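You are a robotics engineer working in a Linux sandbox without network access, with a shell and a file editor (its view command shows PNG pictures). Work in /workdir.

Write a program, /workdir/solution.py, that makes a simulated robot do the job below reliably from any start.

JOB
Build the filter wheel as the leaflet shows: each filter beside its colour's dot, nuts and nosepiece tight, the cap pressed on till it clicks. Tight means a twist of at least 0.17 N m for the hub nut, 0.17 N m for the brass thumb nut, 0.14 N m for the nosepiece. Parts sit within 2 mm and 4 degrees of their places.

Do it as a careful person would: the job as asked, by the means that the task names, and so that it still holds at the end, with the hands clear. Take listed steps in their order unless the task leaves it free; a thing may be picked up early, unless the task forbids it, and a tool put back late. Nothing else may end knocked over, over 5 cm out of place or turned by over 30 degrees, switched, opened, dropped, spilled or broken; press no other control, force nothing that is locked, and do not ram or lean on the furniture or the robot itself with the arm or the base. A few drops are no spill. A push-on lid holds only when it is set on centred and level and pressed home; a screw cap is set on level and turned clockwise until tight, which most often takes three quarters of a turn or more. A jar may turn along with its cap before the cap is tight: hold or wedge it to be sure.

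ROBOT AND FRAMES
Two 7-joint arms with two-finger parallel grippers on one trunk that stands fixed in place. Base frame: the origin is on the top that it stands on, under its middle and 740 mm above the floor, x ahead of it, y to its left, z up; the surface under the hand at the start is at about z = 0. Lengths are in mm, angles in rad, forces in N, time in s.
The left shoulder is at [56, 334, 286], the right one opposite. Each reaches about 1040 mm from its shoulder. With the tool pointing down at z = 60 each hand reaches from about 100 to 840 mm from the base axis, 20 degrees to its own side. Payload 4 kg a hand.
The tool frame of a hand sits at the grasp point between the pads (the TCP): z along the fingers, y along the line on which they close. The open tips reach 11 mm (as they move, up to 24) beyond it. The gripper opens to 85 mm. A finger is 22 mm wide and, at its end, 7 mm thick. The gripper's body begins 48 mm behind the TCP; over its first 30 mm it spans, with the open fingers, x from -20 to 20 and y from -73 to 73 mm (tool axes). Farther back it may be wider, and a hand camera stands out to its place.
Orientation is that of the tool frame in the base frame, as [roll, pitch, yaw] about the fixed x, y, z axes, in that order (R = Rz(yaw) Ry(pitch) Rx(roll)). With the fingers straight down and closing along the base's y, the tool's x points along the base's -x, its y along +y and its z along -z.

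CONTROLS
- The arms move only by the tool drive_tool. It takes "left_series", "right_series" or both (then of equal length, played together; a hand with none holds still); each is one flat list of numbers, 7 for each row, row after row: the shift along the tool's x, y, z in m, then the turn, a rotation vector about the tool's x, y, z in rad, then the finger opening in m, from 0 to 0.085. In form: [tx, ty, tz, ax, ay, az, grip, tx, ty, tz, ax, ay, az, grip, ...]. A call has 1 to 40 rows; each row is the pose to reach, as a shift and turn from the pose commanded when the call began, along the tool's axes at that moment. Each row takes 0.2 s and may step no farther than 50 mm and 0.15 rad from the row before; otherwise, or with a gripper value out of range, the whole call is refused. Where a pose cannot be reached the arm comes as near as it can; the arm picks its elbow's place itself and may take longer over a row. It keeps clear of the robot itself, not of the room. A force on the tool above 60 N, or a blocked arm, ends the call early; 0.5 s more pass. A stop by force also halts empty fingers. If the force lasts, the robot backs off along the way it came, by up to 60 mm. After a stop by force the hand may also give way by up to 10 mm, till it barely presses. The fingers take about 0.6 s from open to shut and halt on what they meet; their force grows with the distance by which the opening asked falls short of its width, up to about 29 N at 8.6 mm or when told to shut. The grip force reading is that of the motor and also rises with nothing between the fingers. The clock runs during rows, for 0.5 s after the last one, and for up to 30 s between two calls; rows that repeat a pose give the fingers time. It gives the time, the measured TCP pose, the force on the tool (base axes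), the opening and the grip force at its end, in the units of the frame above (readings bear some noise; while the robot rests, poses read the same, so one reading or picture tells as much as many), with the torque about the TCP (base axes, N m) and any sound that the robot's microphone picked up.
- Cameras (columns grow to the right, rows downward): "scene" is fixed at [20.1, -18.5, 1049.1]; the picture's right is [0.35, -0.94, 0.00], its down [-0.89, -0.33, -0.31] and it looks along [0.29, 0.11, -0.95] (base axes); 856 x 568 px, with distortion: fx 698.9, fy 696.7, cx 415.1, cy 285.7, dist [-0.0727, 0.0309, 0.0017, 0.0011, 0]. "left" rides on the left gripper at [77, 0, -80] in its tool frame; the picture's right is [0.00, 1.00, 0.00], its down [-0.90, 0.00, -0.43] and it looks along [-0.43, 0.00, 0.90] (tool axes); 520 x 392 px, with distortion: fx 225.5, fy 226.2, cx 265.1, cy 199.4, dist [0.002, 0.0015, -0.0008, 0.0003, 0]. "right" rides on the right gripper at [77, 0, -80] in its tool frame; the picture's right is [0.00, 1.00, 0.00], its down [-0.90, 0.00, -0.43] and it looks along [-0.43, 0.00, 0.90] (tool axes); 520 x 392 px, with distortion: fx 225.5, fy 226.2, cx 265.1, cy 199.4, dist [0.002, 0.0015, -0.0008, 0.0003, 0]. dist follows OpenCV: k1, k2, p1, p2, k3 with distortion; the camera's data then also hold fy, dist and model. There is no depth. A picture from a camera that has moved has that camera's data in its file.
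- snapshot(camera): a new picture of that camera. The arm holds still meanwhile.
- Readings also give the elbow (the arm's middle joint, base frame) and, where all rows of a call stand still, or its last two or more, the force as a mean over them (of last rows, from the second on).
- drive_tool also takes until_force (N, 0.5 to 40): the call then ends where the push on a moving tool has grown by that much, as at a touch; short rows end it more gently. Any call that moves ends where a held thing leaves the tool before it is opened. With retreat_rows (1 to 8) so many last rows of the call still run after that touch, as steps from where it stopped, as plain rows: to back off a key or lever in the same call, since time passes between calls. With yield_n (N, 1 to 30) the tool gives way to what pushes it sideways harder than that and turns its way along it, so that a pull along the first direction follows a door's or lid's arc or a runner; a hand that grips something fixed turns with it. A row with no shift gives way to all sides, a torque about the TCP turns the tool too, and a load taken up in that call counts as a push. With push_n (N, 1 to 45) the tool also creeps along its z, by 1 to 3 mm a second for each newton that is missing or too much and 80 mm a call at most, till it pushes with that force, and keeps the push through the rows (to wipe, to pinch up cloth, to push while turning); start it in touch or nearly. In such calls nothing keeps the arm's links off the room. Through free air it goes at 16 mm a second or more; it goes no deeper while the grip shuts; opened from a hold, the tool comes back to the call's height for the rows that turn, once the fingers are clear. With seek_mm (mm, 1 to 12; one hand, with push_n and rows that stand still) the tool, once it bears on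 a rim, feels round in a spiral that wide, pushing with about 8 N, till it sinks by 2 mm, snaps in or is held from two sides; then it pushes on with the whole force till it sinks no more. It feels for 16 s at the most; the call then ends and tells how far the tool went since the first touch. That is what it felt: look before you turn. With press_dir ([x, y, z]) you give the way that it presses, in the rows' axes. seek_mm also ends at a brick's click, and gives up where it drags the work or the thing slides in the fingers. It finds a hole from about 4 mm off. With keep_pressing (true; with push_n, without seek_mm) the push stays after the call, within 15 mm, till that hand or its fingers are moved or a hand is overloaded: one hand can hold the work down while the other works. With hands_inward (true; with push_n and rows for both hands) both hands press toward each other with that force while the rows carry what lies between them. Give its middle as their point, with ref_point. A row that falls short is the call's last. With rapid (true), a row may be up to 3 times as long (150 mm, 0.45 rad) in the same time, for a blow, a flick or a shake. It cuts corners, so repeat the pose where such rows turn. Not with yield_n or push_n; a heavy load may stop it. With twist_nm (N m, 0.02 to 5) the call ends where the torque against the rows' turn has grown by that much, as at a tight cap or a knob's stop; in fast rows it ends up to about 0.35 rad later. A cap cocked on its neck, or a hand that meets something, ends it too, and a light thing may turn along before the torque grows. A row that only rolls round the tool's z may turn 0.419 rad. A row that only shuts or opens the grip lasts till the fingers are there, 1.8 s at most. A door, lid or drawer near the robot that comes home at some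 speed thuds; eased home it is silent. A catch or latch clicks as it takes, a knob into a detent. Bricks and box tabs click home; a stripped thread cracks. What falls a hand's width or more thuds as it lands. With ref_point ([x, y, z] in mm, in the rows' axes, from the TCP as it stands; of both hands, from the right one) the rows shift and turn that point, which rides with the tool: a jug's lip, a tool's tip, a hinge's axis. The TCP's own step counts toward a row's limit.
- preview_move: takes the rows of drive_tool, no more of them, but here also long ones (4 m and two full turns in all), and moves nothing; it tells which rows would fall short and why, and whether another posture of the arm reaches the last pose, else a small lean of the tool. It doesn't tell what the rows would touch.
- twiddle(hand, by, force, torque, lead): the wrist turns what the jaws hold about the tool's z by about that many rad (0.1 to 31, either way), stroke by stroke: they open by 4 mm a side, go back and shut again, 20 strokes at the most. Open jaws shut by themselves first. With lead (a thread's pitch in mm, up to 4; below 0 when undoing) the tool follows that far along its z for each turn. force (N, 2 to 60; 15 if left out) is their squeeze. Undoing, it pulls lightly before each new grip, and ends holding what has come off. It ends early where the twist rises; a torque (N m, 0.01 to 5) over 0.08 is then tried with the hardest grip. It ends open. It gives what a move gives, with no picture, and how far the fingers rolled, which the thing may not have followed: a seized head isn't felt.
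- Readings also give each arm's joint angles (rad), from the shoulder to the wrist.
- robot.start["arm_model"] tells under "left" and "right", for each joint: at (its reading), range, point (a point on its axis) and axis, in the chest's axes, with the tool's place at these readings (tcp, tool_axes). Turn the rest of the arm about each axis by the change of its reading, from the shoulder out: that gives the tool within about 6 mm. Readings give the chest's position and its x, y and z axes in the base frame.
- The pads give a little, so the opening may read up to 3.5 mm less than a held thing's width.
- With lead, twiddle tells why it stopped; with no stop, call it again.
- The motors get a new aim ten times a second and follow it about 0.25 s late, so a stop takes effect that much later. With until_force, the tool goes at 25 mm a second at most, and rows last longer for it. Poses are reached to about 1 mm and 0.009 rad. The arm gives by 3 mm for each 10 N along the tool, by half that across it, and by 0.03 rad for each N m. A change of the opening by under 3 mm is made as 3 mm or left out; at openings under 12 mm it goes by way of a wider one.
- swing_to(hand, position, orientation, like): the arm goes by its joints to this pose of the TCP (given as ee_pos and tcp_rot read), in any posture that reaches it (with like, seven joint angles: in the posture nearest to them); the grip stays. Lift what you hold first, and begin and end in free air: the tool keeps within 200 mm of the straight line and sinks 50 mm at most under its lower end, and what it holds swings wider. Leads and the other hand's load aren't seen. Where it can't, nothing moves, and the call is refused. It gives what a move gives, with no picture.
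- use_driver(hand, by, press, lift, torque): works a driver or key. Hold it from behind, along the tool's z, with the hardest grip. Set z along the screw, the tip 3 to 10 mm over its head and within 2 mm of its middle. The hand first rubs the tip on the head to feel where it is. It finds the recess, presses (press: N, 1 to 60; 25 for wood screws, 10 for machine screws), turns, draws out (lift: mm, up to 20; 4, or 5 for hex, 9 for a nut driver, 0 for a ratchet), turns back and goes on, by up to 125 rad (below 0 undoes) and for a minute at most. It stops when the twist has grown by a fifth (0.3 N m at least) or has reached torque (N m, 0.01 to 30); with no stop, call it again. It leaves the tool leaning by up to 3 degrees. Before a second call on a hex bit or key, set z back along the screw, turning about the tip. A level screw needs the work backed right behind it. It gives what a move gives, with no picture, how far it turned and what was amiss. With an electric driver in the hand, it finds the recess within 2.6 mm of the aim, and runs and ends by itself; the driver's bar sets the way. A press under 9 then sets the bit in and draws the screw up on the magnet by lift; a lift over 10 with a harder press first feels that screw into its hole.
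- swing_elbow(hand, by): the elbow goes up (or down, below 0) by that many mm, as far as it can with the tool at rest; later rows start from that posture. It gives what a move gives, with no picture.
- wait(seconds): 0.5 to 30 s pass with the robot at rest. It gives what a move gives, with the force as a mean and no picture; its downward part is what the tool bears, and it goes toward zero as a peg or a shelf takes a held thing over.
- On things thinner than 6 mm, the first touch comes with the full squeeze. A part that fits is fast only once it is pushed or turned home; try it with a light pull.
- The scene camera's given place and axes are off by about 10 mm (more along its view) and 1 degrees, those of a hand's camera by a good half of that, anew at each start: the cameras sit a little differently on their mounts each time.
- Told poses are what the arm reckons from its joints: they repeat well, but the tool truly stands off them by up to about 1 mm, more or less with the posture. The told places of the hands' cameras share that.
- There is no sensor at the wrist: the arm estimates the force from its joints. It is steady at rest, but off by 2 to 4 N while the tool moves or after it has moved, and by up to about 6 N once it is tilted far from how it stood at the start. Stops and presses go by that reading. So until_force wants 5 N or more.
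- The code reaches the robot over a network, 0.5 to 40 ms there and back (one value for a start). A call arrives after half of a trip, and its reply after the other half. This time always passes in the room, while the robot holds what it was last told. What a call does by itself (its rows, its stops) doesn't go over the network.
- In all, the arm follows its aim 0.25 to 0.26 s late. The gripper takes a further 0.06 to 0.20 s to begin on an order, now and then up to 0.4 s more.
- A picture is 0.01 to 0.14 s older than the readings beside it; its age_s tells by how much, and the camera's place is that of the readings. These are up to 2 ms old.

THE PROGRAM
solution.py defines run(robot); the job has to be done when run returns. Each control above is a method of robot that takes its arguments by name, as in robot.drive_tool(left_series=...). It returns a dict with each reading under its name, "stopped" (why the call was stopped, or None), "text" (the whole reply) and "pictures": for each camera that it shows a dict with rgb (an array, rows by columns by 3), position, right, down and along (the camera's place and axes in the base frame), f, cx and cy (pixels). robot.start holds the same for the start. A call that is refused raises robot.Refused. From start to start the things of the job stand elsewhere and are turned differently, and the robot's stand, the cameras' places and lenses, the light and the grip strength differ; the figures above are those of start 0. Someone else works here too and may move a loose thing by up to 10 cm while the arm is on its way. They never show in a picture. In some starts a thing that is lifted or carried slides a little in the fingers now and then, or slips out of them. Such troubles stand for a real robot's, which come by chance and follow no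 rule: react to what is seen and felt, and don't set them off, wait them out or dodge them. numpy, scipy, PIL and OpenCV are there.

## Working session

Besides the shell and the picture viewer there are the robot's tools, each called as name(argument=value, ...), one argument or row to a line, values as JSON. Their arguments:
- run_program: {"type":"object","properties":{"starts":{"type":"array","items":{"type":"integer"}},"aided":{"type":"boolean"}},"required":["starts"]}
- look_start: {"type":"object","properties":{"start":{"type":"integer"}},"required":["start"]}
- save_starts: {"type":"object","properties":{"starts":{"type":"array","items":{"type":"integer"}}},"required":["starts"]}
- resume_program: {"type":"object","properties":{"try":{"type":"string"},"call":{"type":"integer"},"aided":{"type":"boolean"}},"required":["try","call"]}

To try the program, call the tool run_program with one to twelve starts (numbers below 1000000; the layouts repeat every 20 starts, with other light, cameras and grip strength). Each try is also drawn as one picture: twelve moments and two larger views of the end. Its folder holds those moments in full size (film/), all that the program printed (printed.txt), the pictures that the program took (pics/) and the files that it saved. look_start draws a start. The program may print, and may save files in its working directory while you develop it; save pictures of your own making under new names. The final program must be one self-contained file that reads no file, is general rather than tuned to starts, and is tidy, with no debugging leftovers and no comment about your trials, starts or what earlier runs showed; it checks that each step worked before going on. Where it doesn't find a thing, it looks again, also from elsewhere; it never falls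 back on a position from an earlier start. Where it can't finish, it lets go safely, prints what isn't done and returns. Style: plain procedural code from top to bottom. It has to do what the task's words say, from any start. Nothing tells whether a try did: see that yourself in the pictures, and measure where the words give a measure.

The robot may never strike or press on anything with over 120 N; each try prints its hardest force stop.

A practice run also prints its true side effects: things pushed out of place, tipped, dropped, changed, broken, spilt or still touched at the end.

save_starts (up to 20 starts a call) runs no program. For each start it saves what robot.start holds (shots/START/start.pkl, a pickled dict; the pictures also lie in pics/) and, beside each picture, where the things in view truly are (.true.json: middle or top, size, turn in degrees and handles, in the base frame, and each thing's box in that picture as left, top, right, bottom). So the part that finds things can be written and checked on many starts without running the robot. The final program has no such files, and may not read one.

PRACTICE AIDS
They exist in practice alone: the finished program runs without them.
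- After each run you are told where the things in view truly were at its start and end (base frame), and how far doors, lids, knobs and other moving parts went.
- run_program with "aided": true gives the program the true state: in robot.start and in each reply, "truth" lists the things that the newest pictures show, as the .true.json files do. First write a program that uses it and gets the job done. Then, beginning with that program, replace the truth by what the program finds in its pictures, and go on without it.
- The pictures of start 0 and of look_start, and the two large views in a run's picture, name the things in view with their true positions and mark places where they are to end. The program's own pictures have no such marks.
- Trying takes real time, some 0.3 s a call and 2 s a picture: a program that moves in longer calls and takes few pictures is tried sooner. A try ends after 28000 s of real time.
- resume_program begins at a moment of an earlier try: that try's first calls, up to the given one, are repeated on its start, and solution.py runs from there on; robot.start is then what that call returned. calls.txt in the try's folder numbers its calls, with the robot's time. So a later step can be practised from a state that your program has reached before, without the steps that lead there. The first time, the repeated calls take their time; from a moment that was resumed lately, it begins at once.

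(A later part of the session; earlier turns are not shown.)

View /workdir/v/a.png

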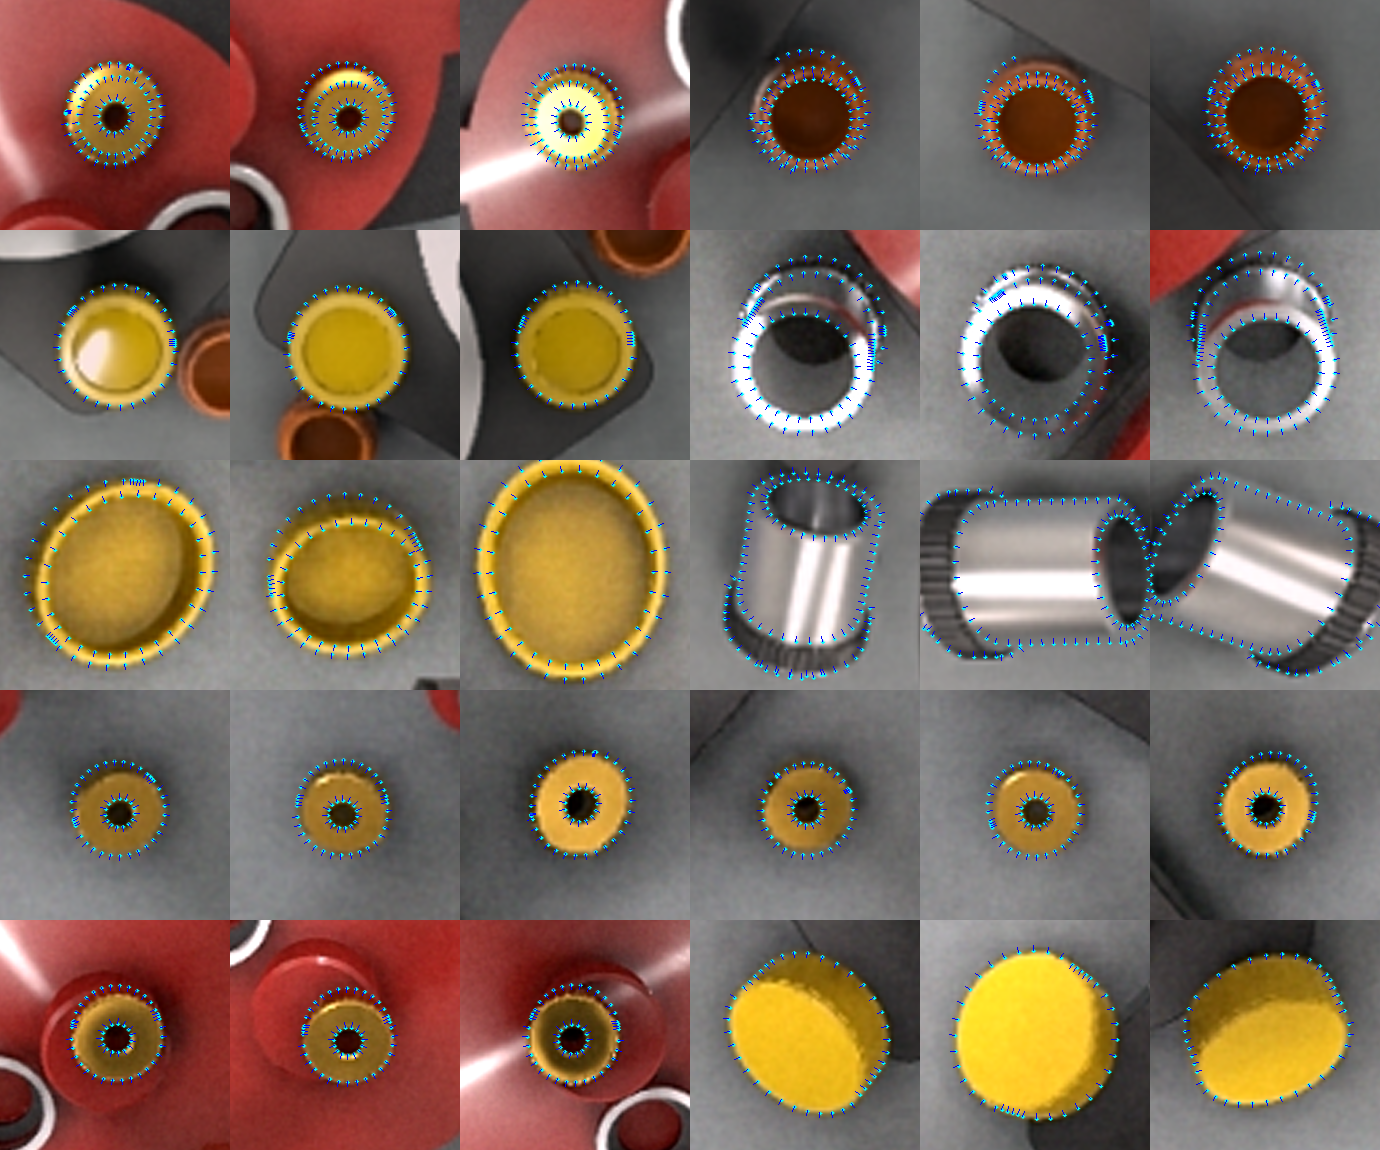

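```bash
cd /workdir; cat mk.sh; wc -l src/*.py dev/*.py; cat src/10_head.py src/20_plan.py
```

```text
#!/bin/bash
# usage: mk.sh files... -> solution.py
cat "$@" > solution.py && python3 -m py_compile solution.py && echo ok $(wc -l < solution.py) lines
   128 src/10_head.py
   267 src/20_plan.py
   122 src/30_move.py
   342 src/40_see.py
   134 src/50_know.py
   311 src/60_work.py
    26 dev/a1.py
    28 dev/a2.py
     8 dev/a3.py
     8 dev/a4.py
    15 dev/a5.py
    13 dev/crop.py
    47 dev/dropA.py
    14 dev/e1.py
    25 dev/e2.py
    31 dev/e3.py
    36 dev/e4.py
    22 dev/e5.py
    20 dev/e6.py
    16 dev/ev.py
    11 dev/fast.py
    20 dev/fin.py
    10 dev/g1.py
    31 dev/g2.py
    80 dev/geo.py
    34 dev/kin.py
    43 dev/lib.py
    44 dev/lib0.py
    14 dev/logs.py
    12 dev/mont.py
    47 dev/off.py
    18 dev/ortho.py
    29 dev/p1.py
    29 dev/p2.py
    47 dev/rec.py
    10 dev/s1.py
    20 dev/s2.py
     3 dev/st.py
    14 dev/stat.py
     1 dev/state.py
     4 dev/sub.py
    14 dev/t1.py
    15 dev/t2.py
    16 dev/t3.py
    26 dev/t4.py
    12 dev/t5.py
    19 dev/t6.py
    13 dev/t7.py
    20 dev/t8.py
    10 dev/t9.py
    15 dev/tr.py
   132 dev/x1.py
    12 dev/x2.py
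  2438 total
"""Builds the filter wheel with two arms and their hand cameras.

Lengths are in mm, angles in rad. A pose is a 4 x 4 matrix in the base frame. A part's own
frame has its origin in the middle of its foot; the keyed parts have the shaft's flat towards +y.
"""
import cv2
import numpy as np
from scipy.spatial.transform import Rotation

# ---------------------------------------------------------------- the robot

HANDS = ("left", "right")
OTHER = {"left": "right", "right": "left"}
SIDE = {"left": 1, "right": -1}
SHOULDER = {hand: np.array([60.0, 335.0 * SIDE[hand], 286.0]) for hand in HANDS}
UPPER_ARM, FOREARM, WRIST_TO_TCP = 421.0, 314.0, 309.0
# The robot's columns and mast as upright cylinders: x, y, radius, bottom, top.
ROBOT_BULK = np.array([(60, 332, 52, 0, 700), (60, -332, 52, 0, 700), (0, 0, 53, 0, 75),
                       (44, 0, 38, 75, 108), (0, 0, 32, 75, 200), (-40, 0, 32, 200, 330),
                       (-75, 0, 32, 330, 480)], float)
# The corners of the stretch of table on which parts are looked for.
TABLE = ((20, -620), (700, 620))

# ---------------------------------------------------------------- the parts

FILTERS = {"red filter": -90, "orange filter": -30, "yellow filter": 30,
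           "green filter": 90, "blue filter": 150, "purple filter": 210}
# The hues of the coloured parts (of the base: its window) and their leeway, in degrees.
HUE = {"red filter": (2, 10), "orange filter": (23, 11), "yellow filter": (48, 13), "green filter": (123, 30),
       "blue filter": (-138, 24), "purple filter": (-86, 24), "cap": (48, 13), "thumb nut": (42, 18),
       "cover": (3, 12), "base": (-125, 25)}
# Each part as upright cylinders in its own frame, its body first: x, y, radius, bottom, top.
BULK = {name: np.array(pieces, float) for name, pieces in {
    "base": [(x, 0, 68, 0, 18) for x in (-14, 14)] + [(x, y, 30, 0, 18) for x in (-56, 56) for y in (-42, 42)]
    + [(x, 0, *piece) for x in (-72, 0, 72) for piece in ((6, 18, 51), (3.5, 51, 61))],
    "carousel": [(0, 0, 58, 0, 6), (0, 0, 11, 6, 18)],
    "keeper": [(0, 0, 56, 0, 3), (0, 0, 11, 3, 13)],
    "cover": [(0, 0, 63, 0, 28), (0, 0, 17, 28, 48.5), (0, -40, 18, 28, 33.5), (72, 0, 9, 0, 28), (-72, 0, 9, 0, 28)],
    "hub nut": [(0, 0, 11, 2.5, 11), (0, 0, 8.5, 0, 2.5)],
    "thumb nut": [(0, 0, 11, 2.5, 12), (0, 0, 8.5, 0, 2.5)],
    "nosepiece": [(0, 0, 15.5, 12, 40), (0, 0, 18, 4.2, 12), (0, 0, 14.5, 0, 4.2)],
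    "cap": [(0, 0, 19, 0, 14)],
    **{name: [(0, 0, 14, 5, 16.5), (0, 0, 11.8, 0, 5)] for name in FILTERS},
}.items()}
# Where the fingers take a part: its width there, and the height of their tips over its foot.
GRIP = {"carousel": (22, 7.5), "keeper": (22, 4), "cover": (34, 35), "hub nut": (22, 2),
        "thumb nut": (22, 2.5), "nosepiece": (31, 25), "cap": (38, 3),
        **{name: (28, 6.5) for name in FILTERS}}
# The leaflet's steps: the part, the part that it goes onto, and its place there (x, y, z, turn).
STEPS = [("carousel", "base", (0, 0, 20, 0))]
STEPS += [(name, "carousel", (40 * np.cos(turn), 40 * np.sin(turn), 1, turn)) for name, turn in
          [(colour + " filter", np.radians(FILTERS[colour + " filter"]))
           for colour in ("red", "orange", "yellow", "purple", "blue", "green")]]
STEPS += [("keeper", "base", (0, 0, 38, 0)), ("hub nut", "base", (0, 0, 50.7, 0)), ("cover", "base", (0, 0, 18, 0)),
          ("thumb nut", "cover", (72, 0, 28, 0)), ("thumb nut", "cover", (-72, 0, 28, 0)),
          ("nosepiece", "cover", (0, -40, 29.3, 0)), ("cap", "nosepiece", (0, 0, 28.5, 0))]
# How far above its place a part first meets its mate, and where it rests before it is screwed or pressed home.
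ENTRY = {"carousel": (31, 0), "keeper": (13, 0), "cover": (15, 0), "hub nut": (10.5, 5.5), "thumb nut": (12, 5.5),
         "nosepiece": (5, 2.5), "cap": (11.5, 1.5), **{name: (5, 0) for name in FILTERS}}
# The twist that makes the threaded parts tight, in N m, and the pitch of their threads.
TIGHT = {"hub nut": 0.17, "thumb nut": 0.17, "nosepiece": 0.14}
PITCH = 0.85

# ---------------------------------------------------------------- what the program knows

readings = {}                                     # the robot's newest readings
sounds = []                                       # what the microphone has picked up
opening = {hand: 85.0 for hand in HANDS}          # the opening asked of each gripper
offset = {hand: np.zeros(3) for hand in HANDS}    # what makes the arms agree on where the base is
mount = {}                                        # each camera's pose in its tool frame
balance = {}                                      # the gains that make the table grey, by camera
held = {hand: None for hand in HANDS}             # (name, pose in the tool frame)
sighting = {}                                     # where the camera saw each held part when it was taken
things = []                                       # the loose parts: name, pose, lost, failed grasps
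fitted = []                                       # the parts on the base: (name, pose on the base)


class Slipped(Exception):
    """The held part has left the fingers."""


# ---------------------------------------------------------------- geometry

def wrap(angle):
    return (angle + np.pi) % (2 * np.pi) - np.pi


def frame(position=(0, 0, 0), turn=(0, 0, 0)):
    pose = np.eye(4)
    pose[:3, :3] = cv2.Rodrigues(np.array(turn, float))[0]
    pose[:3, 3] = position
    return pose


def upright(x, y, z=0.0, yaw=0.0):
    return frame((x, y, z), (0, 0, yaw))


def shifted(pose, shift):
    return frame(shift) @ pose


def apply(pose, points):
    return points @ pose[:3, :3].T + pose[:3, 3]


def heading(pose):
    return np.arctan2(pose[1, 0], pose[0, 0])


def turn_of(pose):
    return Rotation.from_matrix(pose[:3, :3]).as_rotvec()


def apart(one, other):
    return np.linalg.norm(one[:2, 3] - other[:2, 3])


def tool_down(position, yaw, lean=0.0):
    """The tool with its fingers down and its camera towards yaw; the wrist leans that way too."""
    return frame(position, (0, 0, yaw)) @ frame(turn=(0, lean, 0)) @ np.diag([1.0, -1, -1, 1])


def tip_reach(width):
    """How far the finger tips stand beyond the TCP at this opening."""
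    return np.sqrt(57.5 ** 2 - (width / 2 - 5.5) ** 2) - 33


# ---------------------------------------------------------------- reach and clearance

def arm_shape(hand, pose):
    """The elbow-up joint angles for a tool pose (roughly), and how far the wrist is from the shoulder."""
    wrist = pose[:3, 3] - WRIST_TO_TCP * pose[:3, 2] - SHOULDER[hand]
    span, bearing = np.linalg.norm(wrist), np.arctan2(wrist[1], wrist[0])
    side = np.clip(span, 110, 730)
    bend = np.pi - np.arccos((UPPER_ARM ** 2 + FOREARM ** 2 - side ** 2) / (2 * UPPER_ARM * FOREARM))
    lift = np.arccos(wrist[2] / span) - np.arccos((UPPER_ARM ** 2 + side ** 2 - FOREARM ** 2) / (2 * UPPER_ARM * side))
    forearm = [np.sin(lift + bend) * np.cos(bearing), np.sin(lift + bend) * np.sin(bearing), np.cos(lift + bend)]
    flex = np.arccos(np.clip(pose[:3, 2] @ forearm, -1, 1))
    return np.array([-SIDE[hand] * bearing, lift, 0, bend, 0, flex, -SIDE[hand] * twist(hand, pose)]), span


def twist(hand, pose):
    """How far the wrist is rolled from its middle, where the camera faces away from the shoulder."""
    wrist = pose[:3, 3] - WRIST_TO_TCP * pose[:3, 2] - SHOULDER[hand]
    return wrap(heading(pose) - np.arctan2(wrist[1], wrist[0]))


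def in_reach(hand, pose, spare=0.0):
    joints, span = arm_shape(hand, pose)
    return 252 + spare < span < 705 - spare and joints[5] < 1.95 and abs(joints[6]) < 2.75


def hand_balls(width):
    """The gripper, its camera and the wrist as balls in the tool frame: x, y, z, radius."""
    tip, half = tip_reach(width), width / 2
    balls = [(0, 0, -80, 40), (0, 0, -130, 46), (0, 0, -190, 46), (0, 0, -250, 46), (0, 0, -309, 52),
             (80, 0, -84, 25), (48, 0, -92, 18), (50, 22, -168, 36), (50, -22, -168, 36)]
    for sign in (1, -1):
        balls += [(x, sign * (half + 3.5), tip - back, 5.5) for x in (-6, 6) for back in (5.5, 16, 27)]
        balls += [(0, sign * (half + 13), tip - 50, 14), (0, sign * (0.45 * half + 35), -48, 20)]
    return np.array(balls, float)


def part_balls(name, grasp):
    """The rims of a held part as balls in the tool frame."""
    rims = [(x + (radius - 2) * np.cos(angle), y + (radius - 2) * np.sin(angle), z)
            for x, y, radius, bottom, top in BULK[name] for z in (bottom + 2, top - 2) for angle in np.arange(12) * np.pi / 6]
    return np.c_[apply(grasp, np.array(rims)), np.full(len(rims), 2.0)]


def height_of(name):
    return BULK[name][:, 4].max()


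def bulk_of(name, pose):
    """Upright cylinders round the pieces of a part, however it lies."""
    x, y, radius, bottom, top = BULK[name].T
    middles, length = apply(pose, np.c_[x, y, (bottom + top) / 2]), (top - bottom) / 2
    tilt = np.hypot(*pose[:2, 2])
    half = radius * tilt + length * abs(pose[2, 2])
    return np.c_[middles[:, :2], np.hypot(radius, length * tilt), middles[:, 2] - half, middles[:, 2] + half]


def scene(but=None):
    """The name and pose of all that stands on the table or on the base."""
    parts = [(thing["name"], thing["pose"]) for thing in things if thing is not but]
    return parts + [(name, pose @ place) for base, pose in parts if base == "base" for name, place in fitted]


def obstacles(but=None):
    return np.vstack([ROBOT_BULK] + [bulk_of(name, pose) for name, pose in scene(but)])


def gaps(points, bulk):
    """How far each point is from the nearest of the cylinders."""
    across = np.linalg.norm(points[:, None, :2] - bulk[:, :2], axis=2) - bulk[:, 2]
    along = np.maximum(bulk[:, 3] - points[:, 2:], points[:, 2:] - bulk[:, 4])
    return (np.hypot(np.maximum(across, 0), np.maximum(along, 0)) + np.minimum(np.maximum(across, along), 0)).min(1)


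def clearance(poses, balls, bulk):
    """The least gap between the balls, carried through the poses, and the cylinders."""
    return (gaps(np.vstack([apply(pose, balls[:, :3]) for pose in poses]), bulk) - np.tile(balls[:, 3], len(poses))).min()


def beyond(points, radii=0.0):
    """How far balls reach into the room's edge: the wall on the right, the leaflet leaning at the back."""
    x, y, z = points.T
    return radii + np.maximum(-y - 500, np.minimum(x - 0.7 * z - 460, 330 - np.abs(y)))


def trespass(pose, balls):
    return max(beyond(apply(pose, balls[:, :3]), balls[:, 3]).max(), 0)


def sweep(hand, start, end, step=32.0, detour=(0, 0)):
    """Poses from start to end, round the shoulder, with the wrist rolling through its middle."""
    ends = []
    for pose in (start, end):
        out = pose[:2, 3] - SHOULDER[hand][:2]
        bearing = np.arctan2(out[1], out[0])
        yaw = bearing + wrap(heading(pose) - twist(hand, pose) - bearing) + twist(hand, pose)
        lean = turn_of(np.linalg.inv(tool_down((0, 0, 0), yaw)) @ pose)
        ends.append(np.r_[np.linalg.norm(out), bearing, pose[2, 3], yaw, lean])
    change = ends[1] - ends[0]
    length = np.linalg.norm([change[0], change[1] * max(ends[0][0], ends[1][0]), change[2]])
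    turning = abs(change[3]) + np.linalg.norm(change[4:])
    count = int(np.ceil(max((length + 2 * np.linalg.norm(detour)) / step, turning / 0.12, 1)))
    poses = []
    for share in np.arange(1, count + 1) / count:
        radius, bearing, z, yaw, *lean = ends[0] + change * share
        place = SHOULDER[hand][:2] + radius * np.array([np.cos(bearing), np.sin(bearing)])
        poses.append(tool_down((*(place + np.sin(np.pi * share) * np.array(detour)), z), yaw) @ frame(turn=lean))
    return poses


def line(start, end, step=32.0):
    """Poses on the straight way from start to end."""
    shift, turn = end[:3, 3] - start[:3, 3], turn_of(np.linalg.inv(start) @ end)
    count = int(np.ceil(max(np.linalg.norm(shift) / step, np.linalg.norm(turn) / 0.12, 1)))
    return [shifted(start, shift * k / count) @ frame(turn=turn * k / count) for k in range(1, count + 1)]


def loaded_balls(hand):
    balls = hand_balls(opening[hand])
    return np.vstack([balls, part_balls(*held[hand])]) if held[hand] else balls


def headroom(hand, pose):
    """How far the hand has to rise from this pose to pass, with its load, over all parts."""
    balls = loaded_balls(hand)
    ceiling = max([61.0] + list(obstacles()[len(ROBOT_BULK):, 4])) + 12
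    return max(ceiling - (apply(pose, balls[:, :3])[:, 2] - balls[:, 3]).min(), 0)


def high_route(hand, start, goal):
    """A way over the top of all parts; near the mast and the columns it comes in from the front."""
    balls, bulk = loaded_balls(hand), obstacles()
    overs = []
    for pose in (start, goal):
        rise = headroom(hand, pose)
        overs.append([shifted(pose, (0, 0, rise)), shifted(pose, (0.7 * rise, 0, rise)),
                      shifted(pose, (max(240 - pose[0, 3], 0), 0, rise))])
    best = None
    for leave, arrive in sorted(np.ndindex(3, 3), key=sum):
        first, last = overs[0][leave], overs[1][arrive]
        up = line(start, overs[0][min(leave, 1)]) + (line(overs[0][1], first) if leave == 2 else [])
        down = (line(last, overs[1][1]) if arrive == 2 else []) + line(overs[1][min(arrive, 1)], goal)
        way = up + sweep(hand, first, last) + down
        gap = min(clearance(way, balls, ROBOT_BULK), 20)
        if leave or arrive:
            gap = min(gap, 20 + clearance(way, balls, bulk)) - 1
        gap -= 50 * (not all(in_reach(hand, pose, -6) for pose in way))
        if best is None or gap > best[0]:
            best = gap, way
        if gap >= 19:
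            break
    return best[1]


def lowest_pass(hand, pose, bulk):
    """The least height of the TCP at which the hand and its load, turned as in this pose, pass over what stands there."""
    name, grasp = held[hand]
    balls, pieces = hand_balls(opening[hand]), bulk_of(name, pose @ grasp)
    centres = apply(pose, balls[:, :3])
    discs = np.vstack([np.c_[centres[:, :2], balls[:, 3], centres[:, 2] - balls[:, 3]], pieces[:, :4]])
    under = np.linalg.norm(discs[:, None, :2] - bulk[:, :2], axis=2) < discs[:, None, 2] + bulk[:, 2] + 9
    over_table = height_of(name) - GRIP[name][1] + 5 - pieces[:, 3].min()
    return pose[2, 3] + np.where(under, bulk[:, 4] + 8 - discs[:, None, 3], over_table).max(initial=over_table)


def low_route(hand, start, goal):
    """A way that keeps the load low and, where it can, takes it round the other parts; None if there is none."""
    balls, bulk = loaded_balls(hand), obstacles()[len(ROBOT_BULK):]
    deepest = max(trespass(start, balls), trespass(goal, balls)) + 3
    nearest = min(clearance([start, goal], balls, ROBOT_BULK) - 2, 15)
    options = []
    for detour in np.ndindex(5, 5):
        way = [start] + sweep(hand, start, goal, 20, min(apart(start, goal) / 4, 55) * (np.array(detour) - 2))
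        floors = np.array([lowest_pass(hand, pose, bulk) for pose in way])
        floors[[0, -1]] = np.maximum(floors[[0, -1]], (start[2, 3], goal[2, 3]))
        rows_off = np.abs(np.subtract.outer(np.arange(len(way)), np.arange(len(way))))
        heights = (floors - 20 * np.maximum(rows_off - 1, 0)).max(1)
        way = [shifted(pose, (0, 0, height - pose[2, 3])) for pose, height in zip(way, heights)]
        steps = [apart(one, other) for one, other in zip(way, way[1:])]
        options.append((np.dot(steps, [(pose @ held[hand][1])[2, 3] for pose in way[1:]]), way))
    for _, way in sorted(options, key=lambda option: option[0]):
        if all(in_reach(hand, pose, -6) and trespass(pose, balls) < deepest for pose in way):
            if clearance(way, balls, ROBOT_BULK) > nearest:
                return line(start, way[0], 20) + way[1:] + line(way[-1], goal, 20)
    return None


def route(hand, start, goal):
    """A load is carried low, so that it has not far to fall, provided that all that stands in its way is known."""
    return held[hand] and not missing() and low_route(hand, start, goal) or high_route(hand, start, goal)


# ---------------------------------------------------------------- choosing a hand and a grasp

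WIDER, LOOSER = 20, 7                      # how much the fingers open beyond a part's width to take it and to let go
LEANS = (0, 6, 12, 18, 24, 30, 35, 40, -10, -20)   # in degrees; leaning out, a hand reaches nearer to its own shoulder


def grasp_pose(name, pose, yaw, lean=0.0):
    """The tool's pose with its finger tips beside the part."""
    width, height = GRIP[name]
    aside = np.clip(20 * lean, -6, 6)
    tips = pose[:3, 3] + (0, 0, height + (11 - abs(aside)) * abs(np.sin(lean)))
    return tool_down(tips, yaw, lean) @ frame((-aside, 0, -tip_reach(width)))


def grasp_cost(hand, goal, width, bulk):
    """How awkward it is to bring the fingers, opened to this width, down to the goal."""
    way = [shifted(goal, (0, 0, rise)) for rise in (0, 15, 35, 70)]
    if not (in_reach(hand, way[0]) and in_reach(hand, way[-1])):
        return np.inf
    balls = hand_balls(width)
    gap = clearance(way, balls, bulk)
    if gap < 1.5 or trespass(goal, balls) > 100:
        return np.inf
    return (0.5 * twist(hand, goal) ** 2 + 8 / gap + trespass(goal, balls) / 15 + max(arm_shape(hand, goal)[1] - 600, 0) / 50
            + max(-SIDE[hand] * goal[1, 3] - 120, 0) / 100)


def best_grasp(hand, thing, goal, leans=(0,), keep_turn=False):
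    """The cheapest way for a hand to take a thing to the goal.

    Gives its cost, the hand, the tool's lean, and the tool's yaw at the thing and at the goal.
    With keep_turn the thing has to arrive turned as the goal is.
    """
    name, start = thing["name"], thing["pose"]
    width, bulk = GRIP[name][0], obstacles(but=thing)
    turns = np.radians(np.arange(0, 360, 15))
    takes, gives = heading(start) + turns, heading(goal) + turns
    penalty = sum(4 + 2 * np.cos(takes - yaw) for failed, yaw in thing["failed"] if failed == hand)
    best = (np.inf, hand, 0, 0, 0)
    for lean in np.radians(leans):
        taking = [grasp_cost(hand, grasp_pose(name, start, yaw, lean), width + WIDER, bulk) for yaw in takes]
        taking = np.array(taking) + penalty + 6 * abs(lean)
        if taking.min() < best[0]:
            giving = [grasp_cost(hand, grasp_pose(name, goal, yaw, lean), width + LOOSER, bulk) for yaw in gives]
            costs = np.add.outer(taking, giving)
            if keep_turn:
                costs[~np.eye(len(turns), dtype=bool)] = np.inf
            take, give = np.unravel_index(costs.argmin(), costs.shape)
            best = min(best, (costs[take, give], hand, lean, takes[take], gives[give]))
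    return best


def free_spots(name, near, but=None):
    """Places on the table with room for the part and the fingers, the handiest first."""
    spots = np.array([(x, y) for x in range(170, 471, 20) for y in range(-400, 401, 20)], float)
    bulk = obstacles(but)
    radius = (np.hypot(*BULK[name].T[:2]) + BULK[name][:, 2]).max()
    room = (np.linalg.norm(spots[:, None] - bulk[:, :2], axis=2) - bulk[:, 2]).min(1) - radius
    room = np.minimum(room, 475 - radius - spots[:, 0] + np.maximum(np.abs(spots[:, 1]) - 330, 0))
    ranks = np.linalg.norm(spots - near[:2, 3], axis=1) - 5 * np.minimum(room, 45)
    return [upright(*spots[index]) for index in np.argsort(ranks) if room[index] > 12]


def plan(thing, seat):
    """How to take a thing to its seat: a grasp, and a free spot if it has to be set down and taken anew on the way."""
    keyed = thing["name"] in KEYED
    options = [(best_grasp(hand, thing, seat, keep_turn=keyed), None) for hand in HANDS]
    if min(grasp[0] for grasp, _ in options) > 12:
        for spot in free_spots(thing["name"], seat, but=thing)[:120:6]:
            onward = min(best_grasp(hand, {**thing, "pose": spot, "failed": []}, seat, keep_turn=keyed)[0] for hand in HANDS)
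            if onward < 12 and apart(spot, thing["pose"]) > 30:
                cost, *grasp = min(best_grasp(hand, thing, spot, LEANS) for hand in HANDS)
                options.append(((cost + onward + 3, *grasp), spot))
                if sum(np.isfinite(grasp[0]) for grasp, _ in options[2:]) == 3:
                    break
    return min(options, key=lambda option: option[0][0])
```

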